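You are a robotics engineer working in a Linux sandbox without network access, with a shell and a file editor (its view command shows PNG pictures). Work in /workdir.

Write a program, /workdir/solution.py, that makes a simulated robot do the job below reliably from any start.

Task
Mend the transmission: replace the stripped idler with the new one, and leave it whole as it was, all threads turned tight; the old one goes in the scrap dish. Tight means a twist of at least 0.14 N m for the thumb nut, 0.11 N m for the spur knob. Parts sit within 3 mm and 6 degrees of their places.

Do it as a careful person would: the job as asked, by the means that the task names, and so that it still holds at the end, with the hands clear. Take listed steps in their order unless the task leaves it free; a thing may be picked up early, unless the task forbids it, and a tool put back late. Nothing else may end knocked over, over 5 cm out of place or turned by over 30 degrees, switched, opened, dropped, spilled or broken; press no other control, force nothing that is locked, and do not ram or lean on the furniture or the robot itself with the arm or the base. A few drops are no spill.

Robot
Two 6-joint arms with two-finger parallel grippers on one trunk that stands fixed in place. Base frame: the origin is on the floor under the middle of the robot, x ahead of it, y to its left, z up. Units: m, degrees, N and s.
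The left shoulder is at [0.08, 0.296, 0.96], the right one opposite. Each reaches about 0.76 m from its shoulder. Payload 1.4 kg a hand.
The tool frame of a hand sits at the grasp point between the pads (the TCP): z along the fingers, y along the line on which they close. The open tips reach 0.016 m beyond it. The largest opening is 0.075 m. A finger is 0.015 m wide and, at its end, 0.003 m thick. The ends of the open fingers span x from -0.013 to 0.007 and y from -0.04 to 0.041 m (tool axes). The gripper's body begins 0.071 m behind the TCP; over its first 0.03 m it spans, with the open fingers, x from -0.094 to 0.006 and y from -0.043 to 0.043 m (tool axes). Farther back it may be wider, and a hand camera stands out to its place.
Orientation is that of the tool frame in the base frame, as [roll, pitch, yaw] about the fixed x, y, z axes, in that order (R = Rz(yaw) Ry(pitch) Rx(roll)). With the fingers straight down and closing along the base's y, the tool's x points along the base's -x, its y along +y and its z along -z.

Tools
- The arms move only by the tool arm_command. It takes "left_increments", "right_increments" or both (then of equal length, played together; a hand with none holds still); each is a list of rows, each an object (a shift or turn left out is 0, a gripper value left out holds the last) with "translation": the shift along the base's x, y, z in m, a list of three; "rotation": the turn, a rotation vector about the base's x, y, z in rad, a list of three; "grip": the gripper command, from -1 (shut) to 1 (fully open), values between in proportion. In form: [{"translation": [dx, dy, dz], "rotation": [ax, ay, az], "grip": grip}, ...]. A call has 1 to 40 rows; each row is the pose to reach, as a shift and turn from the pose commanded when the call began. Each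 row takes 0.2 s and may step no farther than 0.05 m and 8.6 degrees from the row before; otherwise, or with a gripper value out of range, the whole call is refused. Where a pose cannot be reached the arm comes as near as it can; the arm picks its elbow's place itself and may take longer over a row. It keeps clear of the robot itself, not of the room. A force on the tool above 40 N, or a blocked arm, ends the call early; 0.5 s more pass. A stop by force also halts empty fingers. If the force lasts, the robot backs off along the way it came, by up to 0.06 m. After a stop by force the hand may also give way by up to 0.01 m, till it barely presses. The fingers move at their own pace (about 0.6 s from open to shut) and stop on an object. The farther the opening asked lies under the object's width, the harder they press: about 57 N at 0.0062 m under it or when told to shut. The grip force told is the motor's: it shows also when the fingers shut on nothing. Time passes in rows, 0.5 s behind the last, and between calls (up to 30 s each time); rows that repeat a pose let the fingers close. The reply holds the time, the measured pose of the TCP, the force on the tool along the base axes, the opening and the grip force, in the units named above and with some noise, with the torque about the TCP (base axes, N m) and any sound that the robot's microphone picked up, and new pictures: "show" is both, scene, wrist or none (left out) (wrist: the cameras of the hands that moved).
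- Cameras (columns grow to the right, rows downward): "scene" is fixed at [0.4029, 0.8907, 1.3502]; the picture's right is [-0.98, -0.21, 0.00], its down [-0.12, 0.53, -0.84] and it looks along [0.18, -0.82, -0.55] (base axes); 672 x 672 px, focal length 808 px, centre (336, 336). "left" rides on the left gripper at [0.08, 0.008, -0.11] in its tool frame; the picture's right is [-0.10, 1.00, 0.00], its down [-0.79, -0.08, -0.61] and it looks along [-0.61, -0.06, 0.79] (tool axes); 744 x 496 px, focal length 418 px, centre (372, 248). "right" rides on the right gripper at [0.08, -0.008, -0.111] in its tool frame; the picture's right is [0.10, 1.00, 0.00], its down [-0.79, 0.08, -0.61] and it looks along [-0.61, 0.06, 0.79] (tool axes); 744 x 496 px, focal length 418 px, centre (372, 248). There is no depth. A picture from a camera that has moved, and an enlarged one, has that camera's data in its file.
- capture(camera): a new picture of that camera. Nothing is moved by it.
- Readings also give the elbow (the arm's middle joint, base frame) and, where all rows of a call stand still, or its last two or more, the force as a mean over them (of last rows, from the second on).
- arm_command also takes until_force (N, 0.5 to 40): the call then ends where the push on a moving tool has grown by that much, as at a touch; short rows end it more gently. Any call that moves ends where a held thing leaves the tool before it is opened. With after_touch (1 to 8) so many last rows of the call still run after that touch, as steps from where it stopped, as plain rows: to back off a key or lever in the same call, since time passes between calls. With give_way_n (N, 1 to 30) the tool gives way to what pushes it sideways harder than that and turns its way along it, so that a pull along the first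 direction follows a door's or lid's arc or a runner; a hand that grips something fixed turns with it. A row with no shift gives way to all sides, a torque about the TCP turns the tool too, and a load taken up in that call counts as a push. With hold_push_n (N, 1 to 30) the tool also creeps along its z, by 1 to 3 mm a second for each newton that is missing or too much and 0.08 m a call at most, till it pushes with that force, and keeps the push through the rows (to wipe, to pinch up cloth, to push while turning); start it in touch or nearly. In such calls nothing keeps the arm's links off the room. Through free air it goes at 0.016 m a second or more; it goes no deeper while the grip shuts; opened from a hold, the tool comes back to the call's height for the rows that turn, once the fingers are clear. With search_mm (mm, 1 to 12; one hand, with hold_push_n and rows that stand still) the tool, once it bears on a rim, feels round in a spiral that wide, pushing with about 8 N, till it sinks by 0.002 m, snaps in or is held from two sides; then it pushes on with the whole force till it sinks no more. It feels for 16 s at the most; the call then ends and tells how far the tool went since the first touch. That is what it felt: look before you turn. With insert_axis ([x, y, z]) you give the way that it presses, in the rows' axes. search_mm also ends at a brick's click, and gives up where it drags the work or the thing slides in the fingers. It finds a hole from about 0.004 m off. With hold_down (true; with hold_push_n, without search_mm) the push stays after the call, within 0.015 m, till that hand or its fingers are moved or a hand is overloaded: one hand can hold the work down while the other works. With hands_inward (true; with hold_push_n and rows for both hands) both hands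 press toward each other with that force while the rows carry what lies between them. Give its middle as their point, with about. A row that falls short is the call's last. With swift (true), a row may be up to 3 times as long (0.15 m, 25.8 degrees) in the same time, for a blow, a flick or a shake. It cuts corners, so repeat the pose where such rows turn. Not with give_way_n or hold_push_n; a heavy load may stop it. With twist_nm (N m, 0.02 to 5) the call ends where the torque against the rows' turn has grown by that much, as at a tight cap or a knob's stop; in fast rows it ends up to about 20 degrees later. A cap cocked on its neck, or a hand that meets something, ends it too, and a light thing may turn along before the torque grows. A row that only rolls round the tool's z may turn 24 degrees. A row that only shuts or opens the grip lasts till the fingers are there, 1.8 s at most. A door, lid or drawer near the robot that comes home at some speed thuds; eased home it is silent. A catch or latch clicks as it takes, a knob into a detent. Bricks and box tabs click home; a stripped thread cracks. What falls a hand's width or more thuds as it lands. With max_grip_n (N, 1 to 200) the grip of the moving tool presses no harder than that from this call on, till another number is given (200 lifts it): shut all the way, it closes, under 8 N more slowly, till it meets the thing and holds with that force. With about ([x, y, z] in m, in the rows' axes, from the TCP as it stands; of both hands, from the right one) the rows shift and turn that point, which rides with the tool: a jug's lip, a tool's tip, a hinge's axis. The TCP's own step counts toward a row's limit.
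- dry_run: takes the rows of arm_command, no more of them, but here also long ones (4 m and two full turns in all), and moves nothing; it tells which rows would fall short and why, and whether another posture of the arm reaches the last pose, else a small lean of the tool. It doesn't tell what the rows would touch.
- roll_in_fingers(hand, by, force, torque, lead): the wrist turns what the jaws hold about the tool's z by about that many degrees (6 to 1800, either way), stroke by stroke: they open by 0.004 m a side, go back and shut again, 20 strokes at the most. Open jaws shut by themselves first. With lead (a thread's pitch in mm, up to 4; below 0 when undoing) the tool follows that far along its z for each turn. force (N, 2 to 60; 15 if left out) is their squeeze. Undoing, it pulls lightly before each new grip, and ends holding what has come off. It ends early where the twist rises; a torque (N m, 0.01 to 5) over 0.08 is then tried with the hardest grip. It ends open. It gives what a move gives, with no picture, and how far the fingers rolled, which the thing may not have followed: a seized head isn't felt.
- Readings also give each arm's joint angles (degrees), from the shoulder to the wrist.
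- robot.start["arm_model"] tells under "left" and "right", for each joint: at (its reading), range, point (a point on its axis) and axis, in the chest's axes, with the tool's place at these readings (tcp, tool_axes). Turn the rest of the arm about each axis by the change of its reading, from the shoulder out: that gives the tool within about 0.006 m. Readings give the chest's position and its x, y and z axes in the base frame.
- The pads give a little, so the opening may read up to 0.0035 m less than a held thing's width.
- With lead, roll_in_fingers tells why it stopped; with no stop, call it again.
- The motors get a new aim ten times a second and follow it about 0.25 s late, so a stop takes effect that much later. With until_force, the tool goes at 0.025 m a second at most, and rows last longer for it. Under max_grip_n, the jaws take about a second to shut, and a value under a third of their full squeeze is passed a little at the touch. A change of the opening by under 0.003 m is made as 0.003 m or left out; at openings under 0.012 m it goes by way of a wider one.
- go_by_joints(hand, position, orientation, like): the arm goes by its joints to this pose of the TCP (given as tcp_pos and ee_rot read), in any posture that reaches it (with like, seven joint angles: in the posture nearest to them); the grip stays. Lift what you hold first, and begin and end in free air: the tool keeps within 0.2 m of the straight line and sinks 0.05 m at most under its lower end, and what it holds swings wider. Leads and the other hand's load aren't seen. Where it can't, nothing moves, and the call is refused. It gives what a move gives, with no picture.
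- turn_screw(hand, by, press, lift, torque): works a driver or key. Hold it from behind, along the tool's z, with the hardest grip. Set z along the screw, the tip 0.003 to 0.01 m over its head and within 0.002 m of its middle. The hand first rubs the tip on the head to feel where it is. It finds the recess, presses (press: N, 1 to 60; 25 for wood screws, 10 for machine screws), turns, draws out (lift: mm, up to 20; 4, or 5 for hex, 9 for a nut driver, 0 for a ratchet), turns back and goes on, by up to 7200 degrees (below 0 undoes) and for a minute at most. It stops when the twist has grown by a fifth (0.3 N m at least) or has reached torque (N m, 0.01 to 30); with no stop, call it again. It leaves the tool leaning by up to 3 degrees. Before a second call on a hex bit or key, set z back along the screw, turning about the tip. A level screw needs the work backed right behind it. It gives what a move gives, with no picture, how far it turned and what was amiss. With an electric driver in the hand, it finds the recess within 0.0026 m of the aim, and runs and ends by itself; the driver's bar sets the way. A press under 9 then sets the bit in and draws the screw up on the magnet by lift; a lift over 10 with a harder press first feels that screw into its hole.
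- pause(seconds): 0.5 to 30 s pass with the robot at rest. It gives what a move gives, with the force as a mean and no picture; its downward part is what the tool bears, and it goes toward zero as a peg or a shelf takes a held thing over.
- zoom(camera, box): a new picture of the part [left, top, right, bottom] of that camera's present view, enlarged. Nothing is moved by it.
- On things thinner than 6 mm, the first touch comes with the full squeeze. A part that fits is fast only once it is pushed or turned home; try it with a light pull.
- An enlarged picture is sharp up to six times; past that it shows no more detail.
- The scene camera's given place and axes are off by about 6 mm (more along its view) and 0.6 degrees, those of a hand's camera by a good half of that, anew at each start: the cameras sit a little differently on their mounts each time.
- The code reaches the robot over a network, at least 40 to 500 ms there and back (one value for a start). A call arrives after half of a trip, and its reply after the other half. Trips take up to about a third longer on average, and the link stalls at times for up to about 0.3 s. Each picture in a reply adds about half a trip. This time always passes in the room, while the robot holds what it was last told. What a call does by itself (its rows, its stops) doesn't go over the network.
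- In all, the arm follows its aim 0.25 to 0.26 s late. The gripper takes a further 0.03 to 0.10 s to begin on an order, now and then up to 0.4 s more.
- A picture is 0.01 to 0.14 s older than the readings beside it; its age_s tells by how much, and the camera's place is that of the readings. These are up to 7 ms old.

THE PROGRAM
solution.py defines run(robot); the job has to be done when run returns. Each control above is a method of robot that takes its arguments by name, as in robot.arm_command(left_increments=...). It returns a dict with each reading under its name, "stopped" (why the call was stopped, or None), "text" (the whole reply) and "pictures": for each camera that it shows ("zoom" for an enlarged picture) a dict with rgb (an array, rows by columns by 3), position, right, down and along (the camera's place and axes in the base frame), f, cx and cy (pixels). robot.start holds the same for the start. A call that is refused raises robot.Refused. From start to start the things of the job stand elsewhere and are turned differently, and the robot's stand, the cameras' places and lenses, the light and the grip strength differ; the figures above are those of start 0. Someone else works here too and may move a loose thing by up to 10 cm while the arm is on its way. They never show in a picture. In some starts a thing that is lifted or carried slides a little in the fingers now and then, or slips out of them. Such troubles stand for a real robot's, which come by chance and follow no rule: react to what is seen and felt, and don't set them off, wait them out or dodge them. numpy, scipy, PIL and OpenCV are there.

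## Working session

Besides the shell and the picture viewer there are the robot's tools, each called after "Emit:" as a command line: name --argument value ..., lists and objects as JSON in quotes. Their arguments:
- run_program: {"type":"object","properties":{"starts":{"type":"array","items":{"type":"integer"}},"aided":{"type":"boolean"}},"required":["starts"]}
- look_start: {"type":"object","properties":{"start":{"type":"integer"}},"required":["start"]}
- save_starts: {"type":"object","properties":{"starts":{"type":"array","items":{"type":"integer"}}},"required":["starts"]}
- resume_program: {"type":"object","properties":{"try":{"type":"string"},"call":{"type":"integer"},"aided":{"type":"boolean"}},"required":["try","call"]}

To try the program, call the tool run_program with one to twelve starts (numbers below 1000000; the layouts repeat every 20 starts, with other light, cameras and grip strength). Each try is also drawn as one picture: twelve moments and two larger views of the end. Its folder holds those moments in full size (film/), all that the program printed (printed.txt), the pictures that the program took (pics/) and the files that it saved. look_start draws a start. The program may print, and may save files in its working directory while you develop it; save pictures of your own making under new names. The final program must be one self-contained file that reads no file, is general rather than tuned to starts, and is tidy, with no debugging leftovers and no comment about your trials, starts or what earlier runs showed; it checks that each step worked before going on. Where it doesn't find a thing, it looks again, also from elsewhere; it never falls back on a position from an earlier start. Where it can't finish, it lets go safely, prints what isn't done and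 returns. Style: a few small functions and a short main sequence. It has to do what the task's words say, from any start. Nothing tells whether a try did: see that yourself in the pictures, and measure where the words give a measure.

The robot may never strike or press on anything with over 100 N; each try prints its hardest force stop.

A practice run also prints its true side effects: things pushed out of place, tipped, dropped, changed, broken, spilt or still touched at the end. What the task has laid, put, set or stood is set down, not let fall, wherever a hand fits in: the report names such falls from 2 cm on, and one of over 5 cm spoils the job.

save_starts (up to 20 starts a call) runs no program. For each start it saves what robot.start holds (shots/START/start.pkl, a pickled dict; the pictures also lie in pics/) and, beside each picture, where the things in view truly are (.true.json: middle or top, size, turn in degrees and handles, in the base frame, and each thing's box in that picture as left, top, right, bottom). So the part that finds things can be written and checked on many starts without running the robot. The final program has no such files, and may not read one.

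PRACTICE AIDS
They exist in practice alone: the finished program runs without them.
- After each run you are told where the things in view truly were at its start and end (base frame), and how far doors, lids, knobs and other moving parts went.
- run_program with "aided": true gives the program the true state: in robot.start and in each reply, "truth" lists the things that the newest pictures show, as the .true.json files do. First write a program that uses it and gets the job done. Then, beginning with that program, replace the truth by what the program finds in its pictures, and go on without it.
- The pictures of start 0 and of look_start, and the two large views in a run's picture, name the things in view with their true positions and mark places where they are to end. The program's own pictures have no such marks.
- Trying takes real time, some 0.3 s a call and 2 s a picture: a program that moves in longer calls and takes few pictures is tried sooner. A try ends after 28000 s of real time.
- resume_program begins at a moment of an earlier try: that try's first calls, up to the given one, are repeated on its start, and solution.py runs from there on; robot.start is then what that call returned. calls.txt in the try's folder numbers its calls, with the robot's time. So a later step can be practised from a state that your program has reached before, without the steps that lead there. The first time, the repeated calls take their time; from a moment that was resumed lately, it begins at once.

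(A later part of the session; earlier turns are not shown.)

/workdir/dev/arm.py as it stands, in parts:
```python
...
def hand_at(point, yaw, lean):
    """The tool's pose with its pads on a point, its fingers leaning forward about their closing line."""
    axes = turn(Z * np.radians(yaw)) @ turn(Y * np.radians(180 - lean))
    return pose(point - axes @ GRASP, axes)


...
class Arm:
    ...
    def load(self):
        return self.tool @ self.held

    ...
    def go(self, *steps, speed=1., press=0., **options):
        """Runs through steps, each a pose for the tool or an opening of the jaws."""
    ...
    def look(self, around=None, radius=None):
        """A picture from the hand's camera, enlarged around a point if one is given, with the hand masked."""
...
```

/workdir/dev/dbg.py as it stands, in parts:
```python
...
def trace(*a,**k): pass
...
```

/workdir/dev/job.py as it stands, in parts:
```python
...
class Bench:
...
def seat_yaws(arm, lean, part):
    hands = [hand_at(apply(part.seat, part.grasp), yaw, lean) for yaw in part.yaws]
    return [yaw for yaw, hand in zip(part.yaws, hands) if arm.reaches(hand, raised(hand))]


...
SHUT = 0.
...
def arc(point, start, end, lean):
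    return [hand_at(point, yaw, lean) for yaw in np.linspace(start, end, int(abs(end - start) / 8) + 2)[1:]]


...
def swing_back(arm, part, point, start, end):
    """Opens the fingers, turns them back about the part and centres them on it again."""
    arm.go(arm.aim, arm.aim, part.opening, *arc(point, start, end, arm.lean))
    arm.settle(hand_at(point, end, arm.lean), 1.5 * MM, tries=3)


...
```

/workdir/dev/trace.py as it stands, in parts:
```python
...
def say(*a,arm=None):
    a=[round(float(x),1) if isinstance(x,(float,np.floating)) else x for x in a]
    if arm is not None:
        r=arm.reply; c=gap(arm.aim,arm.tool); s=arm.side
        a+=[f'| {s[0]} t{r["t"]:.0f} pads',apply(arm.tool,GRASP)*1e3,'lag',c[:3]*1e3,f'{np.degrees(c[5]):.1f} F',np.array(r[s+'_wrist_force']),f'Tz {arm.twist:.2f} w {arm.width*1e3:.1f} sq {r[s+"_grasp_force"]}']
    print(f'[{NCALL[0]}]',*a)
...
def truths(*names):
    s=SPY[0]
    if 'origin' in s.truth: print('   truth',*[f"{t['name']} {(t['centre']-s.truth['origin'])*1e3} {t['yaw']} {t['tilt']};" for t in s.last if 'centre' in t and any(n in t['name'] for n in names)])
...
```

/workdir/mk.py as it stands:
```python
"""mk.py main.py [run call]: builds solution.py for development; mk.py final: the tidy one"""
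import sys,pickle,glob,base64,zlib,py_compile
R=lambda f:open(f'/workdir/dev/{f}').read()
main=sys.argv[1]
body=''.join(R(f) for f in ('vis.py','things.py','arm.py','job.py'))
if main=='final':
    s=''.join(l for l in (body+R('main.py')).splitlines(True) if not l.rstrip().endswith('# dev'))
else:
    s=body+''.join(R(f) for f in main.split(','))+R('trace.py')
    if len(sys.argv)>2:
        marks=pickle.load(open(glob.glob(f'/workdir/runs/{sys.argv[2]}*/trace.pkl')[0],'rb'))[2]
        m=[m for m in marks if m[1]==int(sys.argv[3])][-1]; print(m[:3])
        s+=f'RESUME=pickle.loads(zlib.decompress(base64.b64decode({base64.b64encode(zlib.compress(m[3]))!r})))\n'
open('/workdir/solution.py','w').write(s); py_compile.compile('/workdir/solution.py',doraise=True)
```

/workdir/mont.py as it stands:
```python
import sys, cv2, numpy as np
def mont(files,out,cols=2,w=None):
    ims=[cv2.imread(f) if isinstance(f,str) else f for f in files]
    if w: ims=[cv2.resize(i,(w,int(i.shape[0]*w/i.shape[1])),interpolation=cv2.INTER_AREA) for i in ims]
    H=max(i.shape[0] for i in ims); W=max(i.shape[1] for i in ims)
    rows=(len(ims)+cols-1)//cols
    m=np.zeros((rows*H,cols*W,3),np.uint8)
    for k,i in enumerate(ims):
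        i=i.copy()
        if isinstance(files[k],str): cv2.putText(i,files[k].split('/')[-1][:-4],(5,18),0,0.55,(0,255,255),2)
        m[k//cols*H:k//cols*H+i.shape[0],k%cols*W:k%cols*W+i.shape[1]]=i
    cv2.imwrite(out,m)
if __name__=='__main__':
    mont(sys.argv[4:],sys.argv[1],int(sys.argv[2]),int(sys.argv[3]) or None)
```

```bash
cd /workdir && cut -c1-170 runs/018_start2/printed.txt | head -120
```

```text
[607] mid | l t913 pads [-0.3 70.8 60. ] lag [-0.2 -0.1 -0.1] 0.2 F [-4.1 -1.1  1.9] Tz 0.04 w 18.3 sq 51.0
[608] stroke 0 | l t914 pads [-0.8 70.7 59.8] lag [-0.6 -0.  -0.3] -0.2 F [-6.8 -1.4  2.4] Tz 0.04 w 18.3 sq 50.5
   truth thumb nut [ 0. 70. 59.] 135.0 0;
[613] == gripped
[614] mid | l t926 pads [-0.6 71.2 60.2] lag [-0.6  1.1 -1.9] 0.5 F [ 0.2 -1.1  2.7] Tz 0.06 w 19.2 sq 12.8
[615] stroke 1 | l t927 pads [-0.5 71.  59.6] lag [-0.4  0.9 -2.5] 0.3 F [-4.   0.4  1.4] Tz 0.04 w 19.3 sq 13.0
   truth thumb nut [ 0. 70. 59.] 1.0 0;
[620] == gripped
[621] mid | l t939 pads [-0.8 71.8 59. ] lag [-0.8  1.6 -2.7] 0.2 F [-4.2  0.2  1. ] Tz 0.05 w 19.0 sq 14.0
[622] stroke 2 | l t940 pads [-0.9 71.5 58.2] lag [-0.9  1.3 -3.5] 0.4 F [-7.4  1.2  1.1] Tz 0.03 w 19.0 sq 14.4
   truth thumb nut [ 0. 70. 58.] -134.0 0;
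[626] == gripped
[627] mid | l t951 pads [-0.3 70.7 58.6] lag [-0.2  0.6 -2.7] 0.2 F [-8.2  1.2  2. ] Tz 0.09 w 19.3 sq 13.5
[628] stroke 3 | l t952 pads [-0.5 70.4 58.7] lag [-0.4  0.3 -2.6] 0.1 F [-0.9 -0.3  0.3] Tz 0.08 w 19.3 sq 13.6
   truth thumb nut [ 0. 70. 58.] 91.0 0;
[633] == gripped
[634] mid | l t964 pads [-1.3 71.5 57.8] lag [-1.3  1.3 -3.1] 0.4 F [-8.9  1.9  2.6] Tz 0.14 w 19.0 sq 14.3
[635] stroke 4 | l t965 pads [-0.6 71.5 57.6] lag [-0.5  1.4 -3.3] 0.2 F [-9.8  0.8  2. ] Tz 0.06 w 19.0 sq 14.1
   truth thumb nut [ 0. 70. 58.] -44.0 0;
[641] == gripped
[642] mid | l t977 pads [-1.1 71.7 57.3] lag [-1.   1.5 -3.2] 0.3 F [ 5.1 -1.5  2.4] Tz 0.05 w 19.3 sq 13.3
[643] stroke 5 | l t978 pads [-0.8 72.5 56.7] lag [-0.8  2.3 -3.8] 0.1 F [-0.1 -1.5  2.5] Tz 0.09 w 19.3 sq 13.5
   truth thumb nut [ 0. 70. 57.] -177.0 0;
[648] == gripped
[649] mid | l t990 pads [-0.7 71.3 57.3] lag [-0.6  1.2 -2.9] 0.2 F [-9.5  1.5  2.7] Tz 0.09 w 19.0 sq 14.0
[650] stroke 6 | l t991 pads [-0.7 71.  57. ] lag [-0.6  0.8 -3.2] 0.2 F [-5.4 -0.2  2.1] Tz 0.01 w 19.0 sq 14.7
   truth thumb nut [ 0. 70. 57.] 47.0 0;
[655] == gripped
[656] mid | l t1002 pads [-0.5 71.6 56.8] lag [-0.5  1.5 -3.1] 0.1 F [-8.8  1.   1.7] Tz 0.06 w 19.2 sq 14.4
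[657] stroke 7 | l t1004 pads [-0.5 71.  57.1] lag [-0.4  1.  -2.8] 0.2 F [-1.  -1.1  1.5] Tz 0.05 w 19.2 sq 14.2
   truth thumb nut [ 0. 70. 56.] -87.0 0;
[662] == gripped
[663] mid | l t1015 pads [-0.8 71.9 57.4] lag [-0.8  1.8 -2.1] 0.2 F [-4.3  0.5  0.9] Tz 0.10 w 19.0 sq 14.1
[664] stroke 8 | l t1016 pads [-0.6 71.5 56.7] lag [-0.6  1.4 -2.8] -0.0 F [-9.6  0.   2. ] Tz 0.08 w 19.0 sq 13.4
   truth thumb nut [ 0. 70. 56.] 137.0 0;
[668] == gripped
[669] mid | l t1027 pads [-0.9 71.2 55.9] lag [-0.8  1.2 -3.2] 0.4 F [-9.6  0.9  2.5] Tz 0.01 w 19.5 sq 7.8
[670] stroke 9 | l t1028 pads [-1.  70.7 55.7] lag [-0.9  0.6 -3.4] 0.1 F [-9.   1.2  2. ] Tz 0.03 w 19.5 sq 7.2
   truth thumb nut [ 0. 70. 56.] 5.0 0;
[675] == gripped
[676] mid | l t1040 pads [-0.3 72.  55.1] lag [-0.2  1.8 -3.6] 0.2 F [ 4.8 -2.2  0.6] Tz 0.06 w 19.0 sq 13.7
[677] stroke 10 | l t1041 pads [-0.7 71.3 53.9] lag [-0.6  1.3 -4.9] 0.0 F [-5.5 -0.2  1.9] Tz 0.05 w 19.0 sq 14.0
   truth thumb nut [ 0. 70. 55.] -132.0 0;
[683] == gripped
[684] mid | l t1054 pads [-1.1 71.9 55.1] lag [-1.   1.7 -3.2] 0.3 F [-6.1  0.   1.9] Tz 0.01 w 19.2 sq 13.8
[685] stroke 11 | l t1055 pads [-0.7 71.9 55. ] lag [-0.6  1.8 -3.3] 0.2 F [-3.3 -0.2  0.5] Tz 0.04 w 19.2 sq 13.5
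   truth thumb nut [ 0. 70. 55.] 94.0 0;
[690] == gripped
[691] mid | l t1066 pads [-0.8 71.9 55.7] lag [-0.7  1.7 -2.2] 0.3 F [ 4.  -1.4  1.7] Tz 0.05 w 19.0 sq 13.4
[692] stroke 12 | l t1068 pads [-0.4 71.8 55. ] lag [-0.4  1.7 -3. ] 0.4 F [1.1 0.7 2.8] Tz 0.07 w 19.0 sq 13.4
   truth thumb nut [ 0. 70. 55.] -42.0 0;
[698] == gripped
[699] mid | l t1080 pads [-0.8 71.6 54.7] lag [-0.8  1.5 -2.9] 0.4 F [ 2.1 -3.  -1.2] Tz 0.08 w 19.2 sq 13.6
[700] stroke 13 | l t1081 pads [-0.2 71.3 54. ] lag [-0.2  1.2 -3.6] 0.4 F [ 5.4 -2.1  2.1] Tz 0.08 w 19.2 sq 14.1
   truth thumb nut [ 0. 70. 54.] -175.0 0;
[705] == gripped
[706] mid | l t1093 pads [-1.  71.9 54.2] lag [-1.   1.8 -3.1] 0.4 F [-3.3  0.8  2.2] Tz 0.11 w 19.0 sq 12.5
[707] stroke 14 | l t1094 pads [-0.4 72.  53.9] lag [-0.3  1.9 -3.3] -0.1 F [-1.5 -0.9  1.3] Tz 0.07 w 19.0 sq 13.0
   truth thumb nut [ 0. 70. 54.] 48.0 0;
[712] == gripped
[713] mid | l t1105 pads [-1.2 71.7 53.7] lag [-1.2  1.6 -3.2] 0.1 F [ 0.  -0.8  1.4] Tz 0.07 w 19.0 sq 13.6
[714] stroke 15 | l t1107 pads [-0.7 71.8 53.5] lag [-0.7  1.7 -3.3] 0.7 F [ 1.9 -0.7  0.5] Tz 0.14 w 19.0 sq 13.0
   truth thumb nut [ 0. 70. 53.] -81.0 0;
[719] == gripped
[720] mid | l t1118 pads [ 0.3 69.8 53.8] lag [ 0.3 -0.2 -2.7] 0.9 F [ 2.2 -1.6  2.4] Tz 0.13 w 19.2 sq 13.6
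[721] stroke 16 | l t1120 pads [-1.  72.7 53.2] lag [-1.   2.6 -3.3] 0.9 F [-3.6  0.6  1.9] Tz 0.06 w 19.0 sq 13.1
   truth thumb nut [ 0. 70. 53.] -132.0 0;
[726] == gripped
[727] mid | l t1131 pads [-0.  70.  53.4] lag [-0.  -0.1 -3.1] 0.9 F [-4.3  0.3  1.2] Tz 0.12 w 18.9 sq 12.8
[728] stroke 17 | l t1132 pads [-0.9 72.7 53. ] lag [-0.9  2.5 -3.4] 0.4 F [-7.3  1.   1.7] Tz 0.06 w 19.2 sq 13.4
   truth thumb nut [ 0. 70. 53.] -138.0 0;
[733] == gripped
[734] mid | l t1144 pads [-0.6 71.4 53.3] lag [-0.6  1.3 -3.2] 0.9 F [-4.2  0.6  1.1] Tz 0.20 w 19.0 sq 12.5
[735] stroke 18 | l t1145 pads [-1.5 71.8 53. ] lag [-1.4  1.6 -3.5] 0.9 F [-8.   0.6  0.6] Tz 0.09 w 19.5 sq 14.7
   truth thumb nut [ 0. 70. 53.] -147.0 0;
[740] == gripped
[741] mid | l t1157 pads [-1.3 72.3 53.3] lag [-1.3  2.2 -3.2] 0.8 F [-3.6  1.3  1.7] Tz 0.13 w 19.3 sq 13.7
[742] stroke 19 | l t1158 pads [-1.3 74.7 53.3] lag [-1.2  4.6 -3.1] 0.9 F [-0.9  0.2  2.4] Tz 0.09 w 19.6 sq 10.1
   truth thumb nut [ 0. 70. 53.] -149.0 0;
[748] == gripped
[749] mid | l t1171 pads [-0.3 69.2 53.3] lag [-0.3 -0.9 -3.2] 0.4 F [-7.3  0.7  1.3] Tz 0.11 w 19.3 sq 9.2
[750] stroke 20 | l t1172 pads [-0.9 72.7 53.1] lag [-0.9  2.6 -3.4] 0.8 F [-9.8  1.   1.8] Tz 0.13 w 19.5 sq 10.1
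   truth thumb nut [ 0. 70. 53.] -149.0 0;
[755] == gripped
[756] mid | l t1183 pads [ 0.3 69.5 54.1] lag [ 0.4 -0.6 -2.4] 0.6 F [ 5.7 -1.7  0.6] Tz 0.10 w 19.3 sq 8.3
[757] stroke 21 | l t1185 pads [-1.4 72.7 53. ] lag [-1.4  2.5 -3.5] 0.5 F [-9.   0.5  1.1] Tz 0.12 w 19.5 sq 9.4
   truth thumb nut [ 0. 70. 53.] -148.0 0;
[762] == gripped
```

```bash
cd /workdir && cat > dev/x6.py <<'E'


def run(robot):
    bench = Bench(robot)
    knob, spur, near, far, cover, old, new = bench.parts
    arm, part = bench.left, near
    yaws = seat_yaws(arm, arm.lean, part)
    first, last = yaws[-1], yaws[0]
    point = np.array([0, 0.07, 0.046]) + part.grasp
    for force in (16, 20, 20, 25, 30, 30, 40, 50, 50, 200):
        arm.go(part.opening)
        arm.go(SHUT, max_grip_n=force)
        T = []
        for a in range(first, last, -15):
            arm.go(*arc(point, a, a - 15, arm.lean), arm.aim * 0 + hand_at(point, a - 15, arm.lean))
            T.append(arm.twist)
        say('force', force, np.array(T) * 100, arm=arm)
        arm.look(point, 0.03)
        truths('nut')
        arm.part = None
        swing_back(arm, part, point, last, first)
E
python3 mk.py x6.py 018_start2 762
```

```text
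('gripped', 762, 0)
```

Emit:
resume_program --try "018_start2" --call 762 --aided true

```text
start 2: the program crashed; ended at 1338 s after 114 calls; force stops 0; side effects: none; picture: runs/019_start2/film.png
truly, at the start (base frame, m): idler middle [0.333, -0.038, 0.749], turned -23.0 degrees; transmission cover middle [0.51, 0.102, 0.775], turned -90.0 degrees; spur gear middle [0.51, 0.132, 0.796], turned -90.0 degrees; thumb nut middle [0.51, 0.172, 0.793], turned -90.0 degrees; thumb nut middle [0.51, 0.032, 0.793], turned -90.0 degrees; spur knob middle [0.51, 0.132, 0.81], turned -90.0 degrees; gear scrap top [0.525, -0.21, 0.744], turned -91.0 degrees; scrap dish middle [0.525, -0.21, 0.752], turned -91.0 degrees
truly, at the end (base frame, m): top gear middle [0.51, 0.132, 0.78], turned -90.0 degrees; transmission cover middle [0.51, 0.101, 0.775], turned -90.0 degrees; spur gear middle [0.412, 0.095, 0.747], turned -45.0 degrees; thumb nut middle [0.51, 0.172, 0.793], turned -145.0 degrees; thumb nut middle [0.361, 0.135, 0.747], turned -120.0 degrees; spur knob middle [0.404, 0.152, 0.747], turned -146.0 degrees; stripped idler middle [0.534, -0.208, 0.753], turned -60.0 degrees; gear scrap top [0.525, -0.21, 0.744], turned -91.0 degrees; leaflet middle [0.761, 0.156, 0.873], turned -94.0 degrees; scrap dish middle [0.525, -0.21, 0.752], turned -91.0 degrees
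-147.0 0; thumb nut [-149.   33.    7.] -120.0 0;
[789] force 20 [ 7. 13. 12. 16. 10. 13. 17. 14.  6.] | l t1227 pads [-0.3 70.8 54.7] lag [-0.3  0.7 -1.8] 0.9 F [1.2 0.4 1.2] Tz 0.06 w 19.0 sq 19.5
   truth thumb nut [ 0. 70. 53.] -147.0 0; thumb nut [-149.   33.    7.] -120.0 0;
[805] force 20 [ 6. 18.  9. 15. 11. 18.  9. 31.  9.] | l t1247 pads [-0.3 70.7 55.2] lag [-0.4  0.7 -1.2] 0.8 F [ 4.7 -0.6 -1.9] Tz 0.09 w 19.0 sq 20.2
   truth thumb nut [ 0. 70. 53.] -146.0 0; thumb nut [-149.   33.    7.] -120.0 0;
[820] force 25 [ 7. 19. 13. 25. 18. 20. 12. 18. 11.] | l t1266 pads [-0.5 70.4 56.6] lag [-0.5  0.4  0. ] 1.0 F [-1.7  0.4 -2. ] Tz 0.11 w 19.0 sq 23.4
   truth thumb nut [ 0. 70. 53.] -145.0 0; thumb nut [-149.   33.    7.] -120.0 0;
[835] force 30 [20. 34. 21. 20. 16. 22. 15. 24. 12.] | l t1284 pads [-0.3 70.9 55.2] lag [-0.4  0.9 -1.3] 0.9 F [-2.3  0.1 -0.7] Tz 0.12 w 18.9 sq 30.6
   truth thumb nut [ 0. 70. 53.] -145.0 0; thumb nut [-149.   33.    7.] -120.0 0;
[849] force 30 [18. 23. 15. 21. 13. 20.  9. 24.  6.] | l t1303 pads [-0.2 70.6 56.8] lag [-0.3  0.6  0.3] 1.1 F [-2.8 -0.9  5.4] Tz 0.06 w 19.0 sq 29.6
   truth thumb nut [ 0. 70. 53.] -145.0 0; thumb nut [-149.   33.    7.] -120.0 0;
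[863] force 40 [14. 29. 17. 31. 25. 29. 28. 31. 20.] | l t1321 pads [-0.4 70.6 55.1] lag [-0.5  0.6 -1.4] 1.3 F [-3.1 -0.6 -1. ] Tz 0.20 w 18.9 sq 39.9
   truth thumb nut [ 0. 70. 53.] -145.0 0; thumb nut [-149.   33.    7.] -120.0 0;
[876] STOPPED stopped in row 3 (left hand): the held thing left the tool; the commanded pose is now the measured one
[876] text: stopped in row 3 (left hand): the held thing left the tool; the commanded pose is now the measured one
Traceback (most recent call last):
  File "solution.py", line 1121, in run
    try: _run(s)
         ~~~~^^^
  File "solution.py", line 1049, in run
    arm.go(*arc(point, a, a - 15, arm.lean), arm.aim * 0 + hand_at(point, a - 15, arm.lean))
    ~~~~~~^^^^^^^^^^^^^^^^^^^^^^^^^^^^^^^^^^^^^^^^^^^^^^^^^^^^^^^^^^^^^^^^^^^^^^^^^^^^^^^^^^
  File "solution.py", line 505, in go
    raise Mishap(f'the {self.side} arm was stopped: {reply["stopped"]}')
<run_path>.Mishap: the left arm was stopped: stopped in row 3 (left hand): the held thing left the tool; the commanded pose is now the measured one
```

```bash
cd /workdir && python3 - <<'E'
import sys,glob,pickle,numpy as np
np.set_printoptions(precision=1,suppress=True,linewidth=200)
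log=pickle.load(open(glob.glob('runs/019*/trace.pkl')[0],'rb'))[1]
for n,name,k,o in log:
    if n>852 and name=='arm_command': print(n,np.array(o['left_tcp_pos'])*1e3,o['left_ee_rot'],o['left_wrist_force'],o['left_ft_torque'],o['left_grip_width'],o['left_grasp_force'],o.get('left_mean force'))
print(log[-1][3]['text']); print(log[-1][3].keys())
E
ls runs/019_start2/pics | tail -8; python3 mont.py /tmp/m1.png 3 620 $(ls runs/019_start2/pics/*zoom.png | tail -3) $(ls runs/019_start2/film/* | tail -3)
```

```text
853 [511.8 172.2 802.6] [178.7, 17.8, -131.0] [0.7, 0.1, -0.4] [-0.02, 0.05, -0.03] 0.033 0.1 [1.15, -0.13, 0.58]
854 [511.1 173.1 802.4] [178.3, 17.9, -131.0] [-2.3, 1.9, 1.2] [-0.23, 0.01, 0.07] 0.0186 38.5 [-2.1, 0.8, 0.32]
855 [511.7 174.8 802. ] [178.9, 17.4, -144.4] [1.0, 0.1, 0.4] [-0.18, -0.18, 0.14] 0.0188 40.6 None
856 [511.2 174.7 801.7] [179.9, 17.0, -158.3] [1.1, -0.6, 2.4] [-0.23, -0.13, 0.29] 0.0185 37.9 None
857 [510.9 174.2 801.4] [-179.1, 17.0, -173.7] [1.4, -0.2, 0.1] [-0.09, -0.05, 0.17] 0.0188 40.0 None
858 [511.2 174.6 801.4] [-178.2, 16.9, 172.1] [1.7, -1.8, 0.5] [0.17, -0.01, 0.31] 0.0185 38.6 None
859 [510.3 174.8 801.5] [-177.2, 17.3, 156.8] [1.2, -1.8, 0.2] [0.1, -0.07, 0.25] 0.0188 39.3 None
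860 [508.1 176.1 801.9] [-176.3, 17.2, 142.7] [-2.8, 0.0, 0.4] [-0.1, 0.16, 0.29] 0.0185 38.3 None
861 [507.  178.8 802.1] [-175.8, 17.9, 127.2] [-8.2, -1.2, 0.6] [0.2, -0.2, 0.28] 0.0188 39.6 None
862 [507.8 178.3 802.8] [-175.0, 18.8, 113.0] [0.5, -1.4, -0.3] [0.08, -0.21, 0.31] 0.0185 38.2 None
863 [507.7 180.3 803.1] [-174.9, 19.6, 97.4] [-3.1, -0.6, -1.0] [0.13, -0.15, 0.2] 0.0189 39.9 None
865 [512.4 174.2 803.8] [178.7, 17.8, -130.9] [-9.1, 4.1, 0.2] [-0.12, -0.04, -0.09] 0.0329 0.2 None
866 [511.8 172.  804.4] [178.8, 17.9, -130.8] [-2.2, 0.9, 0.4] [-0.01, -0.04, 0.02] 0.0329 0.1 None
867 [511.8 172.1 804.3] [178.8, 17.9, -130.8] [-1.3, 0.4, 0.7] [0.0, -0.01, -0.02] 0.0329 0.1 [-1.54, 0.87, -0.12]
868 [510.9 172.9 804.4] [178.4, 17.8, -131.0] [-2.0, 0.1, -0.5] [-0.36, -0.29, -0.01] 0.0185 50.9 [-2.09, 1.36, 0.54]
869 [511.5 174.9 804.2] [179.2, 17.6, -143.7] [2.9, -1.9, 0.1] [0.04, -0.05, 0.21] 0.0188 51.3 None
870 [511.5 174.  803.6] [179.8, 17.4, -158.1] [2.0, -2.4, 0.8] [0.17, -0.05, 0.33] 0.0183 51.2 None
871 [512.1 173.6 803.2] [-178.9, 17.2, -173.2] [0.7, 0.8, 0.3] [-0.38, -0.02, 0.2] 0.0188 50.5 None
872 [511.5 174.2 803.3] [-178.1, 17.3, 172.2] [1.6, -1.3, 1.2] [0.24, -0.06, 0.38] 0.0183 51.2 None
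873 [511.7 174.2 803.3] [-177.2, 17.7, 156.8] [-1.3, -0.6, 0.4] [0.11, -0.04, 0.22] 0.0188 50.4 None
874 [511.3 173.9 803.7] [-176.3, 18.2, 142.4] [-1.3, -1.8, 0.4] [0.24, -0.06, 0.28] 0.0182 50.7 None
875 [511.3 172.1 803.8] [-175.9, 19.4, 126.9] [-0.7, -1.9, 0.6] [0.04, 0.0, 0.16] 0.0179 50.9 None
876 [514.5 163.3 810.2] [-175.9, 22.3, 110.3] [0.9, 0.0, -0.1] [-0.04, -0.04, -0.04] 0.0 39.8 None
t: 1338.2
left_tcp_pos: [0.5145, 0.1633, 0.8102]
left_ee_rot: [-175.9, 22.3, 110.3]
left_wrist_force: [0.9, 0.0, -0.1]
left_ft_torque: [-0.04, -0.04, -0.04]
left_grip_width: 0.0
left_grasp_force: 39.8
left_joint angles: [13.7, 49.2, 0.0, 72.9, 48.6, 69.3, -55.1]
left_elbow: [0.274, 0.248, 1.1331]
right_tcp_pos: [0.2485, -0.4071, 0.9576]
right_ee_rot: [-176.9, 12.5, -171.6]
right_wrist_force: [0.5, -0.5, 0.4]
right_ft_torque: [0.01, 0.0, -0.03]
right_grip_width: 0.0218
right_grasp_force: 0.0
right_joint angles: [-26.6, -15.5, 0.0, 122.2, 61.3, 85.4, -34.2]
right_elbow: [0.0151, -0.2769, 1.2141]
left joints allow a turn about the tool's z of: [60.0, -180.0]
chest position: [-0.0, 0.0001, 0.9601]
chest axes: [[1.0, 0.0, 0.0], [0.0, 1.0, 0.0], [0.0, 0.0, 1.0]]
stopped in row 3 (left hand): the held thing left the tool; the commanded pose is now the measured one
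dict_keys(['stopped', 'text', 't', 'left_tcp_pos', 'left_ee_rot', 'left_wrist_force', 'left_ft_torque', 'left_grip_width', 'left_grasp_force', 'left_joint angles', 'left_elbow', 'right_tcp_pos', 'right_ee_rot', 'right_wrist_force', 'right_ft_torque', 'right_grip_width', 'right_grasp_force', 'right_joint angles', 'right_elbow', "left joints allow a turn about the tool's z of", 'chest position', 'chest axes', 'stopped in row 3 (left hand)', 'truth'])
889_zoom.json
889_zoom.png
904_zoom.json
904_zoom.png
918_zoom.json
918_zoom.png
933_zoom.json
933_zoom.png
```

View /tmp/m1.png

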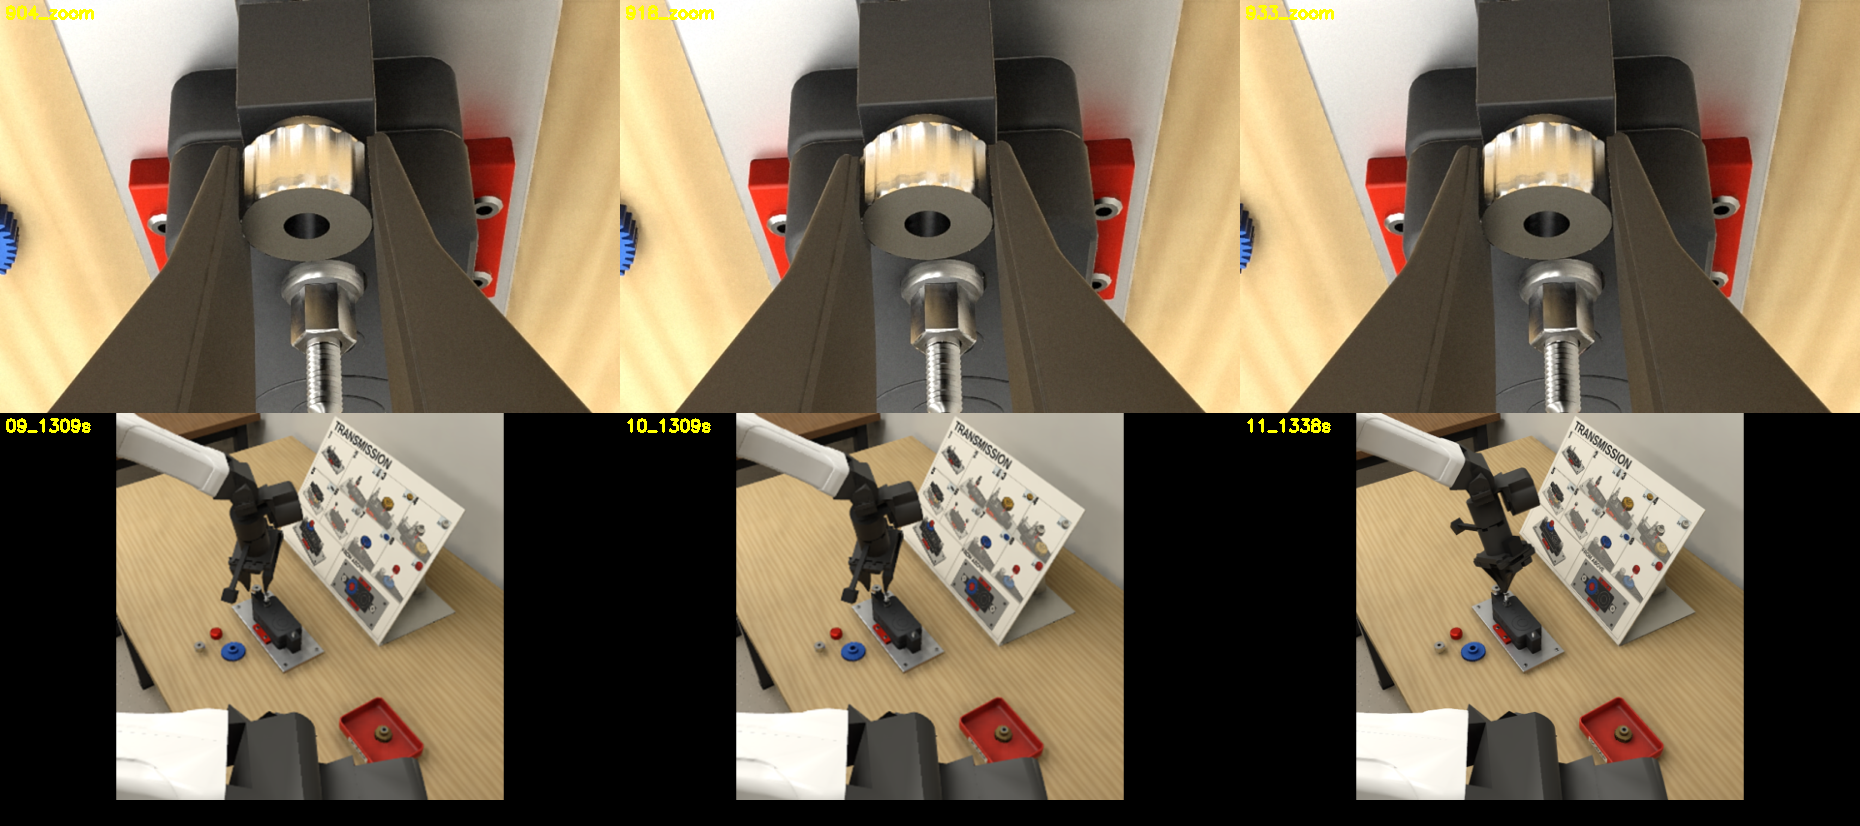

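```bash
cd /workdir && wc -l dev/*.py mk.py && cat dev/vis.py
```

```text
  165 dev/arm.py
   32 dev/armerr.py
   27 dev/ba.py
   43 dev/dbg.py
   16 dev/e1.py
   14 dev/e2.py
    8 dev/e3.py
   15 dev/e4.py
   26 dev/e5.py
   44 dev/e6.py
   13 dev/e7.py
   32 dev/f1.py
   22 dev/f2.py
   21 dev/f3.py
   22 dev/f4.py
   13 dev/fing.py
   59 dev/fitmodel.py
   14 dev/g1.py
   21 dev/g2.py
   17 dev/g3.py
   14 dev/g4.py
   17 dev/g5.py
   29 dev/g6.py
  483 dev/job.py
   17 dev/lagan.py
   32 dev/lib0.py
   17 dev/main0.py
   12 dev/model.py
   19 dev/parts0.py
   48 dev/pfit.py
    8 dev/pio.py
   83 dev/things.py
   67 dev/trace.py
  303 dev/vis.py
   32 dev/x1.py
   10 dev/x2.py
   57 dev/x3.py
    9 dev/x4.py
   25 dev/x5.py
   21 dev/x6.py
   14 mk.py
 1941 total
"""Replaces the stripped idler of the transmission and puts the transmission together again.

Shapes are given in mm; all else is in m. Poses are 4 x 4 matrices in the gearbox's frame, whose origin lies on the
table under the middle of the cover, with y toward the shaft and z up.
"""
import cv2
import numpy as np
from scipy.spatial.transform import Rotation

MM = 1e-3
X, Y, Z = np.eye(3)
inv, norm = np.linalg.inv, np.linalg.norm


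class Mishap(Exception):
    """A step went wrong in a way that another try may mend."""


# ---------------------------------------------------------------- poses

def pose(position=(0, 0, 0), rotation=np.eye(3)):
    matrix = np.eye(4)
    matrix[:3, :3], matrix[:3, 3] = rotation, position
    return matrix


def turn(vector):
    return Rotation.from_rotvec(vector).as_matrix()


def turn_of(matrix):
    return Rotation.from_matrix(matrix[:3, :3]).as_rotvec()


def spin(degrees):
    return pose(rotation=turn(Z * np.radians(degrees)))


def spin_of(matrix):
    return np.degrees(np.arctan2(-matrix[0, 1], matrix[1, 1]))


def apply(matrix, points):
    return np.asarray(points) @ matrix[:3, :3].T + matrix[:3, 3]


def shifted(matrix, by):
    return pose(by) @ matrix


def turned(matrix, about, degrees):
    return pose(about) @ spin(degrees) @ pose(-about) @ matrix


def gap(start, end):
    return np.r_[end[:3, 3] - start[:3, 3], turn_of(end @ inv(start))]


def moved(matrix, by):
    return pose(matrix[:3, 3] + by[:3], turn(by[3:]) @ matrix[:3, :3])


# ---------------------------------------------------------------- shapes

WOOD, GREY, BLACK, RED, BLUE, WHITE, HOLE, BRASS, SHINY = range(9)
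# lightness, red against green, yellow against blue
COLOURS = np.array([(0, .2, .55), (0, 0, 0), (-1.2, 0, 0), (-.6, 1.6, .8), (-.8, -.7, -1.1),
                    (.2, 0, .05), (-1.8, 0, 0), (-.5, .3, .9), (np.nan,) * 3])


class Prism:
    """An upright convex solid with the colours of its top and its sides. If not sharp, it only hides others."""

    def __init__(self, outline, low, high, top, side=None, sharp=True):
        self.outline, self.low, self.high = np.array(outline) * MM, low * MM, high * MM
        self.top, self.side, self.sharp = top, top if side is None else side, sharp
        self.sides = np.roll(self.outline, -1, 0) - self.outline
        outward = self.sides[:, ::-1] * (1, -1) / norm(self.sides, axis=1)[:, None]
        self.normals = np.vstack([Z, -Z, np.c_[outward, np.zeros(len(outward))]])
        self.offsets = np.r_[self.high, -self.low, (outward * self.outline).sum(1)]

    def placed(self, place):
        outline = apply(place, np.c_[self.outline, np.zeros(len(self.outline))])[:, :2]
        return Prism(outline / MM, (self.low + place[2, 3]) / MM, (self.high + place[2, 3]) / MM,
                     self.top, self.side, self.sharp)

    def corners(self):
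        return np.vstack([np.c_[self.outline, np.full(len(self.outline), z)] for z in (self.low, self.high)])

    def covers(self, points, margin):
        """Whether any of the points lies in the solid, under it or within the margin of that."""
        return np.delete(points @ self.normals.T - self.offsets < margin, 1, axis=1).all(1).any()

    def hit(self, eye, rays):
        """How far along each ray the solid is met, and the colour there."""
        rate = rays @ self.normals.T
        reach = (self.offsets - self.normals @ eye) / np.where(rate == 0, 1e-12, rate)
        entry = np.where(rate < 0, reach, -np.inf)
        near, far = entry.max(1), np.where(rate >= 0, reach, np.inf).min(1)
        return np.where((near < far) & (near > 0), near, np.inf), np.where(entry.argmax(1) == 0, self.top, self.side)

    def edges(self, eye, spacing):
        """Points on the rims and on the upright contours, with their directions."""
        lengths = norm(self.sides, axis=1)
        ends = np.cumsum(lengths)
        along = np.linspace(0, ends[-1], max(12, int(ends[-1] / spacing)), endpoint=False) + 1e-4
        i = np.searchsorted(ends, along)
        way = self.sides[i] / lengths[i, None]
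        rim = self.outline[i] + way * (along - ends[i] + lengths[i])[:, None]
        levels = (self.high, self.low) if self.high - self.low > 0.5 * MM else (self.high,)
        rows = [np.c_[rim, np.full(len(rim), z), way, np.zeros(len(rim))] for z in levels]
        facing = self.normals[2:] @ eye > self.offsets[2:]
        heights = np.arange(self.low + spacing / 2, self.high, spacing)
        rows += [[*corner, z, *Z] for corner in self.outline[facing != np.roll(facing, 1)] for z in heights]
        return np.vstack(rows)


SIGNS = ((1, 1), (-1, 1), (-1, -1), (1, -1))


def block(x, y, half_x, half_y, *rest, radius=0., **more):
    steps = np.linspace(0, 90, 5) if radius else [45]
    return Prism([(x + sx * (half_x - radius) + radius * np.cos(a), y + sy * (half_y - radius) + radius * np.sin(a))
                  for k, (sx, sy) in enumerate(SIGNS) for a in np.radians(np.add(steps, 90 * k))], *rest, **more)


def disc(x, y, radius, *rest, sides=32, **more):
    angles = np.linspace(0, 2 * np.pi, sides, endpoint=False)
    return Prism(np.c_[x + radius * np.cos(angles), y + radius * np.sin(angles)], *rest, **more)


def mark(x, y, radius, z, colour=SHINY, sides=40):
    return disc(x, y, radius, z, z + 0.02, colour, sides=sides)


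def gear(teeth, height, colour):
    flank = np.array([(-1.3, 1.03, 0), (0, 0.76, 0), (1, 0.36, 0)]) + X * teeth / 2
    tooth = np.vstack([flank * (1, -1, 1), flank[::-1]])
    return [disc(0, 0, teeth / 2 - 1.2, 0, height, colour, SHINY, sharp=False),
            *(Prism(apply(spin(360 * k / teeth), tooth)[:, :2], 0, height, colour, SHINY) for k in range(teeth))]


def cast(solids, eye, rays, ground):
    hits = [solid.hit(eye, rays) for solid in solids]
    depth, colour = np.array([h[0] for h in hits]), np.array([h[1] for h in hits])
    first = depth.argmin(0), np.arange(len(rays))
    return depth[first], np.where(np.isfinite(depth[first]), colour[first], ground)


# ---------------------------------------------------------------- pictures

class Picture:
    def __init__(self, shot):
        self.rgb, self.f = shot['rgb'], shot['f']
        self.centre = np.array([shot['cx'], shot['cy']]) - 0.5
        axes = np.c_[shot['right'], shot['down'], shot['along']]
        self.pose = pose(shot['position'], Rotation.from_matrix(axes).as_matrix())
        smooth = cv2.GaussianBlur(self.rgb.astype(np.float32), (0, 0), 0.8)
        r, g, b = np.moveaxis(smooth / (smooth.mean(2, keepdims=True) + 20), 2, 0)
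        light = np.sqrt(smooth.mean(2) / np.percentile(smooth.mean(2), 70))
        self.features = np.dstack([2.5 * light, r - g, (r + g) / 2 - b]).astype(np.float32)
        self.free = np.ones(self.rgb.shape[:2], np.uint8)

    def project(self, points):
        return self.f * points[..., :2] / np.maximum(points[..., 2:], 1e-3) + self.centre

    def rays(self, pixels):
        pixels = np.asarray(pixels, float)
        return np.concatenate([(pixels - self.centre) / self.f, np.ones_like(pixels[..., :1])], -1)

    def at_height(self, pixel, height):
        ray = self.pose[:3, :3] @ self.rays(pixel)
        return self.pose[:3, 3] + ray * (height - self.pose[2, 3]) / min(ray[2], -1e-3)

    def sample(self, image, pixels):
        pixels = pixels.astype(np.float32)
        return cv2.remap(image, pixels[..., 0], pixels[..., 1], cv2.INTER_LINEAR, borderMode=cv2.BORDER_REPLICATE)

    def shows(self, pixels, margin=3):
        inside = ((pixels > margin) & (pixels < np.array(self.free.shape[::-1]) - margin - 1)).all(-1)
        return inside & (self.sample(self.free, pixels.reshape(1, -1, 2))[0] > 0).reshape(inside.shape)

    def hide(self, points):
        """Masks the hull of points that are given in the camera's frame."""
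        hull = cv2.convexHull(np.round(self.project(points).clip(-1e4, 1e4)).astype(np.int32))
        cv2.fillConvexPoly(self.free, hull, 0)
        cv2.polylines(self.free, [hull], True, 0, int(4 + self.f / 100))

    def across(self, view, edges):
        """Where edge points appear, and the picture's direction across each."""
        at = self.project(apply(view, edges[:, :3]))
        way = self.project(apply(view, edges[:, :3] + 1e-4 * edges[:, 3:6])) - at
        return at, way[:, ::-1] * (1, -1) / (norm(way, axis=1)[:, None] + 1e-9)

    def colours(self):
        """The colour of each pixel, judged against the wood that fills most of the picture's upper half."""
        level = np.log(cv2.GaussianBlur(self.rgb.astype(np.float32), (0, 0), 1.) + 8)
        half = len(level) // 2
        r, g, b = np.moveaxis(level - np.median(level[:half][self.free[:half] > 0], axis=0), 2, 0)
        light, red, yellow = (r + g + b) / 3, r - g, (r + g) / 2 - b
        return np.select([red > 0.45, (yellow < -0.9) & (red < -0.4), (light < -0.3) & (yellow > 0.05), light < -0.65,
                          yellow < -0.22], [RED, BLUE, BRASS, BLACK, WHITE], WOOD)


def seen_edges(picture, view, solids, ground):
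    """Model edges that should show: point, direction, and the change of colour across them."""
    eye = inv(view)[:3, 3]
    spacing = np.clip(5 * norm(eye) / picture.f, 0.6 * MM, 3 * MM)
    edges = np.vstack([solid.edges(eye, spacing) for solid in solids if solid.sharp])
    at, normal = picture.across(view, edges)
    keep = picture.shows(at)
    keep[keep] = cast(solids, eye, edges[keep, :3] - eye, ground)[0] > 0.997
    edges, at, normal = edges[keep], at[keep], normal[keep]
    before, after = (cast(solids, eye, picture.rays(at + s * normal) @ view[:3, :3], ground)[1] for s in (-1, 1))
    change = COLOURS[after] - COLOURS[before]
    return np.c_[edges, change / (norm(change, axis=1)[:, None] + 1e-9)][change.any(1)]


def edge_strength(slopes, change):
    signed = (slopes * np.nan_to_num(change)).sum(-1)
    return np.where(np.isnan(change[..., 0]), norm(slopes, axis=-1), signed)


def match(picture, view, edges, reach):
    """For each edge point the offset in pixels of the likeliest edge in the picture, and its weight."""
    at, normal = picture.across(view, edges)
    steps = np.arange(-reach - 2, reach + 3)
    line, along = at[:, None] + steps[:, None] * normal[:, None], normal[:, None, ::-1] * (1, -1)
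    profile = sum(picture.sample(picture.features, line + s * along) for s in (-1.5, 0, 1.5)) / 3
    strength = edge_strength(profile[:, 2:] - profile[:, :-2], edges[:, None, 6:])
    left, mid, right = strength[:, :-2], strength[:, 1:-1], strength[:, 2:]
    merit = np.where((mid >= left) & (mid > right), mid, 0) * np.exp(-(steps[2:-2] / reach) ** 2)
    best = np.arange(len(edges)), merit.argmax(1)
    left, mid, right = left[best], mid[best], right[best]
    offset = steps[2:-2][best[1]] + np.clip((right - left) / (2 * (2 * mid - left - right) + 1e-9), -1, 1)
    return at, normal, offset, np.clip((mid - 0.03) / 0.08, 0, 1) * (merit[best] > 0) * picture.shows(at)


def best_shift(picture, view, edges, reach):
    """Turns the camera to the shift of the picture at which the model's edges match best; gives the score too."""
    if len(edges) < 20:
        return -1, view
    at, normal = picture.across(view, edges)
    step = max(1., reach / 16)
    smooth = cv2.GaussianBlur(picture.features, (0, 0), step)
    line = np.arange(-reach, reach + 1, step)
    shifts = np.stack(np.meshgrid(line, line), -1).reshape(-1, 2)
    pick = slice(None, None, 1 + len(at) // 300)
    before, after = (picture.sample(smooth, (at + s * step * normal)[pick, None] + shifts) for s in (-1, 1))
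    score = np.tanh(edge_strength(after - before, edges[pick, None, 6:]) / 0.3).mean(0)
    shift = shifts[(score - 0.03 * (norm(shifts, axis=1) / reach) ** 2).argmax()]
    old, new = picture.rays([at.mean(0), at.mean(0) + shift])
    return score.max(), pose(rotation=turn(np.cross(old, new) / norm(old) / norm(new))) @ view


def fit(picture, edges_from, guesses, pivot, spread, search):
    """The pose of a model in the camera's frame, and the share of its edges that were found.

    spread is how far a guess may be off (m, and rad about the pivot); search is the same in pixels.
    """
    starts = [(*best_shift(picture, guess, edges_from(guess), search), guess) for guess in guesses]
    _, view, guess = max(starts, key=lambda start: start[0])
    prior = np.diag(np.repeat(spread, 3) ** -2.)
    for reach in (10, 10, 7, 5, 4, 3, 3):
        if reach in (10, 4):
            edges = edges_from(view)
        if len(edges) < 20:
            return guess, 0.
        at, normal, offset, weight = match(picture, view, edges, reach)
        points, centre = apply(view, edges[:, :3]), apply(view, pivot)
        rate = np.c_[normal, -(normal * points[:, :2]).sum(1) / points[:, 2]] * (picture.f / points[:, 2:])
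        rate = np.c_[rate, np.cross(points - centre, rate)]
        drift = np.r_[centre - apply(guess, pivot), turn_of(view @ inv(guess))]
        step = np.zeros(6)
        for scale in (reach, reach / 2, reach / 3, reach / 4):
            trust = 0.1 * weight / (1 + ((offset - rate @ step) / scale) ** 2) ** 2
            step = np.linalg.solve(rate.T * trust @ rate + prior, rate.T @ (trust * offset) - prior @ drift)
        view = pose(centre + step[:3], turn(step[3:])) @ pose(-centre) @ view
    return view, np.mean((weight > 0.3) & (abs(offset - rate @ step) < 1.5))


def locate(picture, solids, guesses, spread, search, ground=WOOD):
    """Fits solids to the picture from guesses at their pose, which may be off sideways by search (m)."""
    pivot = Z * max(solid.high for solid in solids) * 0.7
    views = [inv(picture.pose) @ guess for guess in guesses]
    view, share = fit(picture, lambda view: seen_edges(picture, view, solids, ground), views, pivot, spread,
                      search * picture.f / norm(apply(views[0], pivot)))
    trace('locate', picture=picture, solids=solids, guesses=guesses, view=view, share=share, pivot=pivot, spread=spread, search=search, ground=ground)  # dev
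    return picture.pose @ view, share


def blobs(picture, colour, height, radius, on_wood=True):
    """Points of the table above which a patch of about this colour and size shows."""
    colours, seen, kernel = picture.colours(), picture.free > 0, np.ones((5, 5))
    mask = cv2.morphologyEx(((colours == colour) & seen).astype(np.uint8), cv2.MORPH_CLOSE, kernel)
    count, labels, stats, middles = cv2.connectedComponentsWithStats(mask)
    for label in range(1, count):
        point = picture.at_height(middles[label], height)
        depth = apply(inv(picture.pose), point)[2]
        if depth < 0.6 and 0.1 < stats[label, cv2.CC_STAT_AREA] * (depth / picture.f / radius) ** 2 / np.pi < 2.5:
            ring = (cv2.dilate((labels == label).astype(np.uint8), kernel, iterations=3) > mask) & seen
            if not on_wood or 2 * np.isin(colours[ring], (WOOD, BRASS)).sum() > ring.sum():
                yield point * (1, 1, 0)
```

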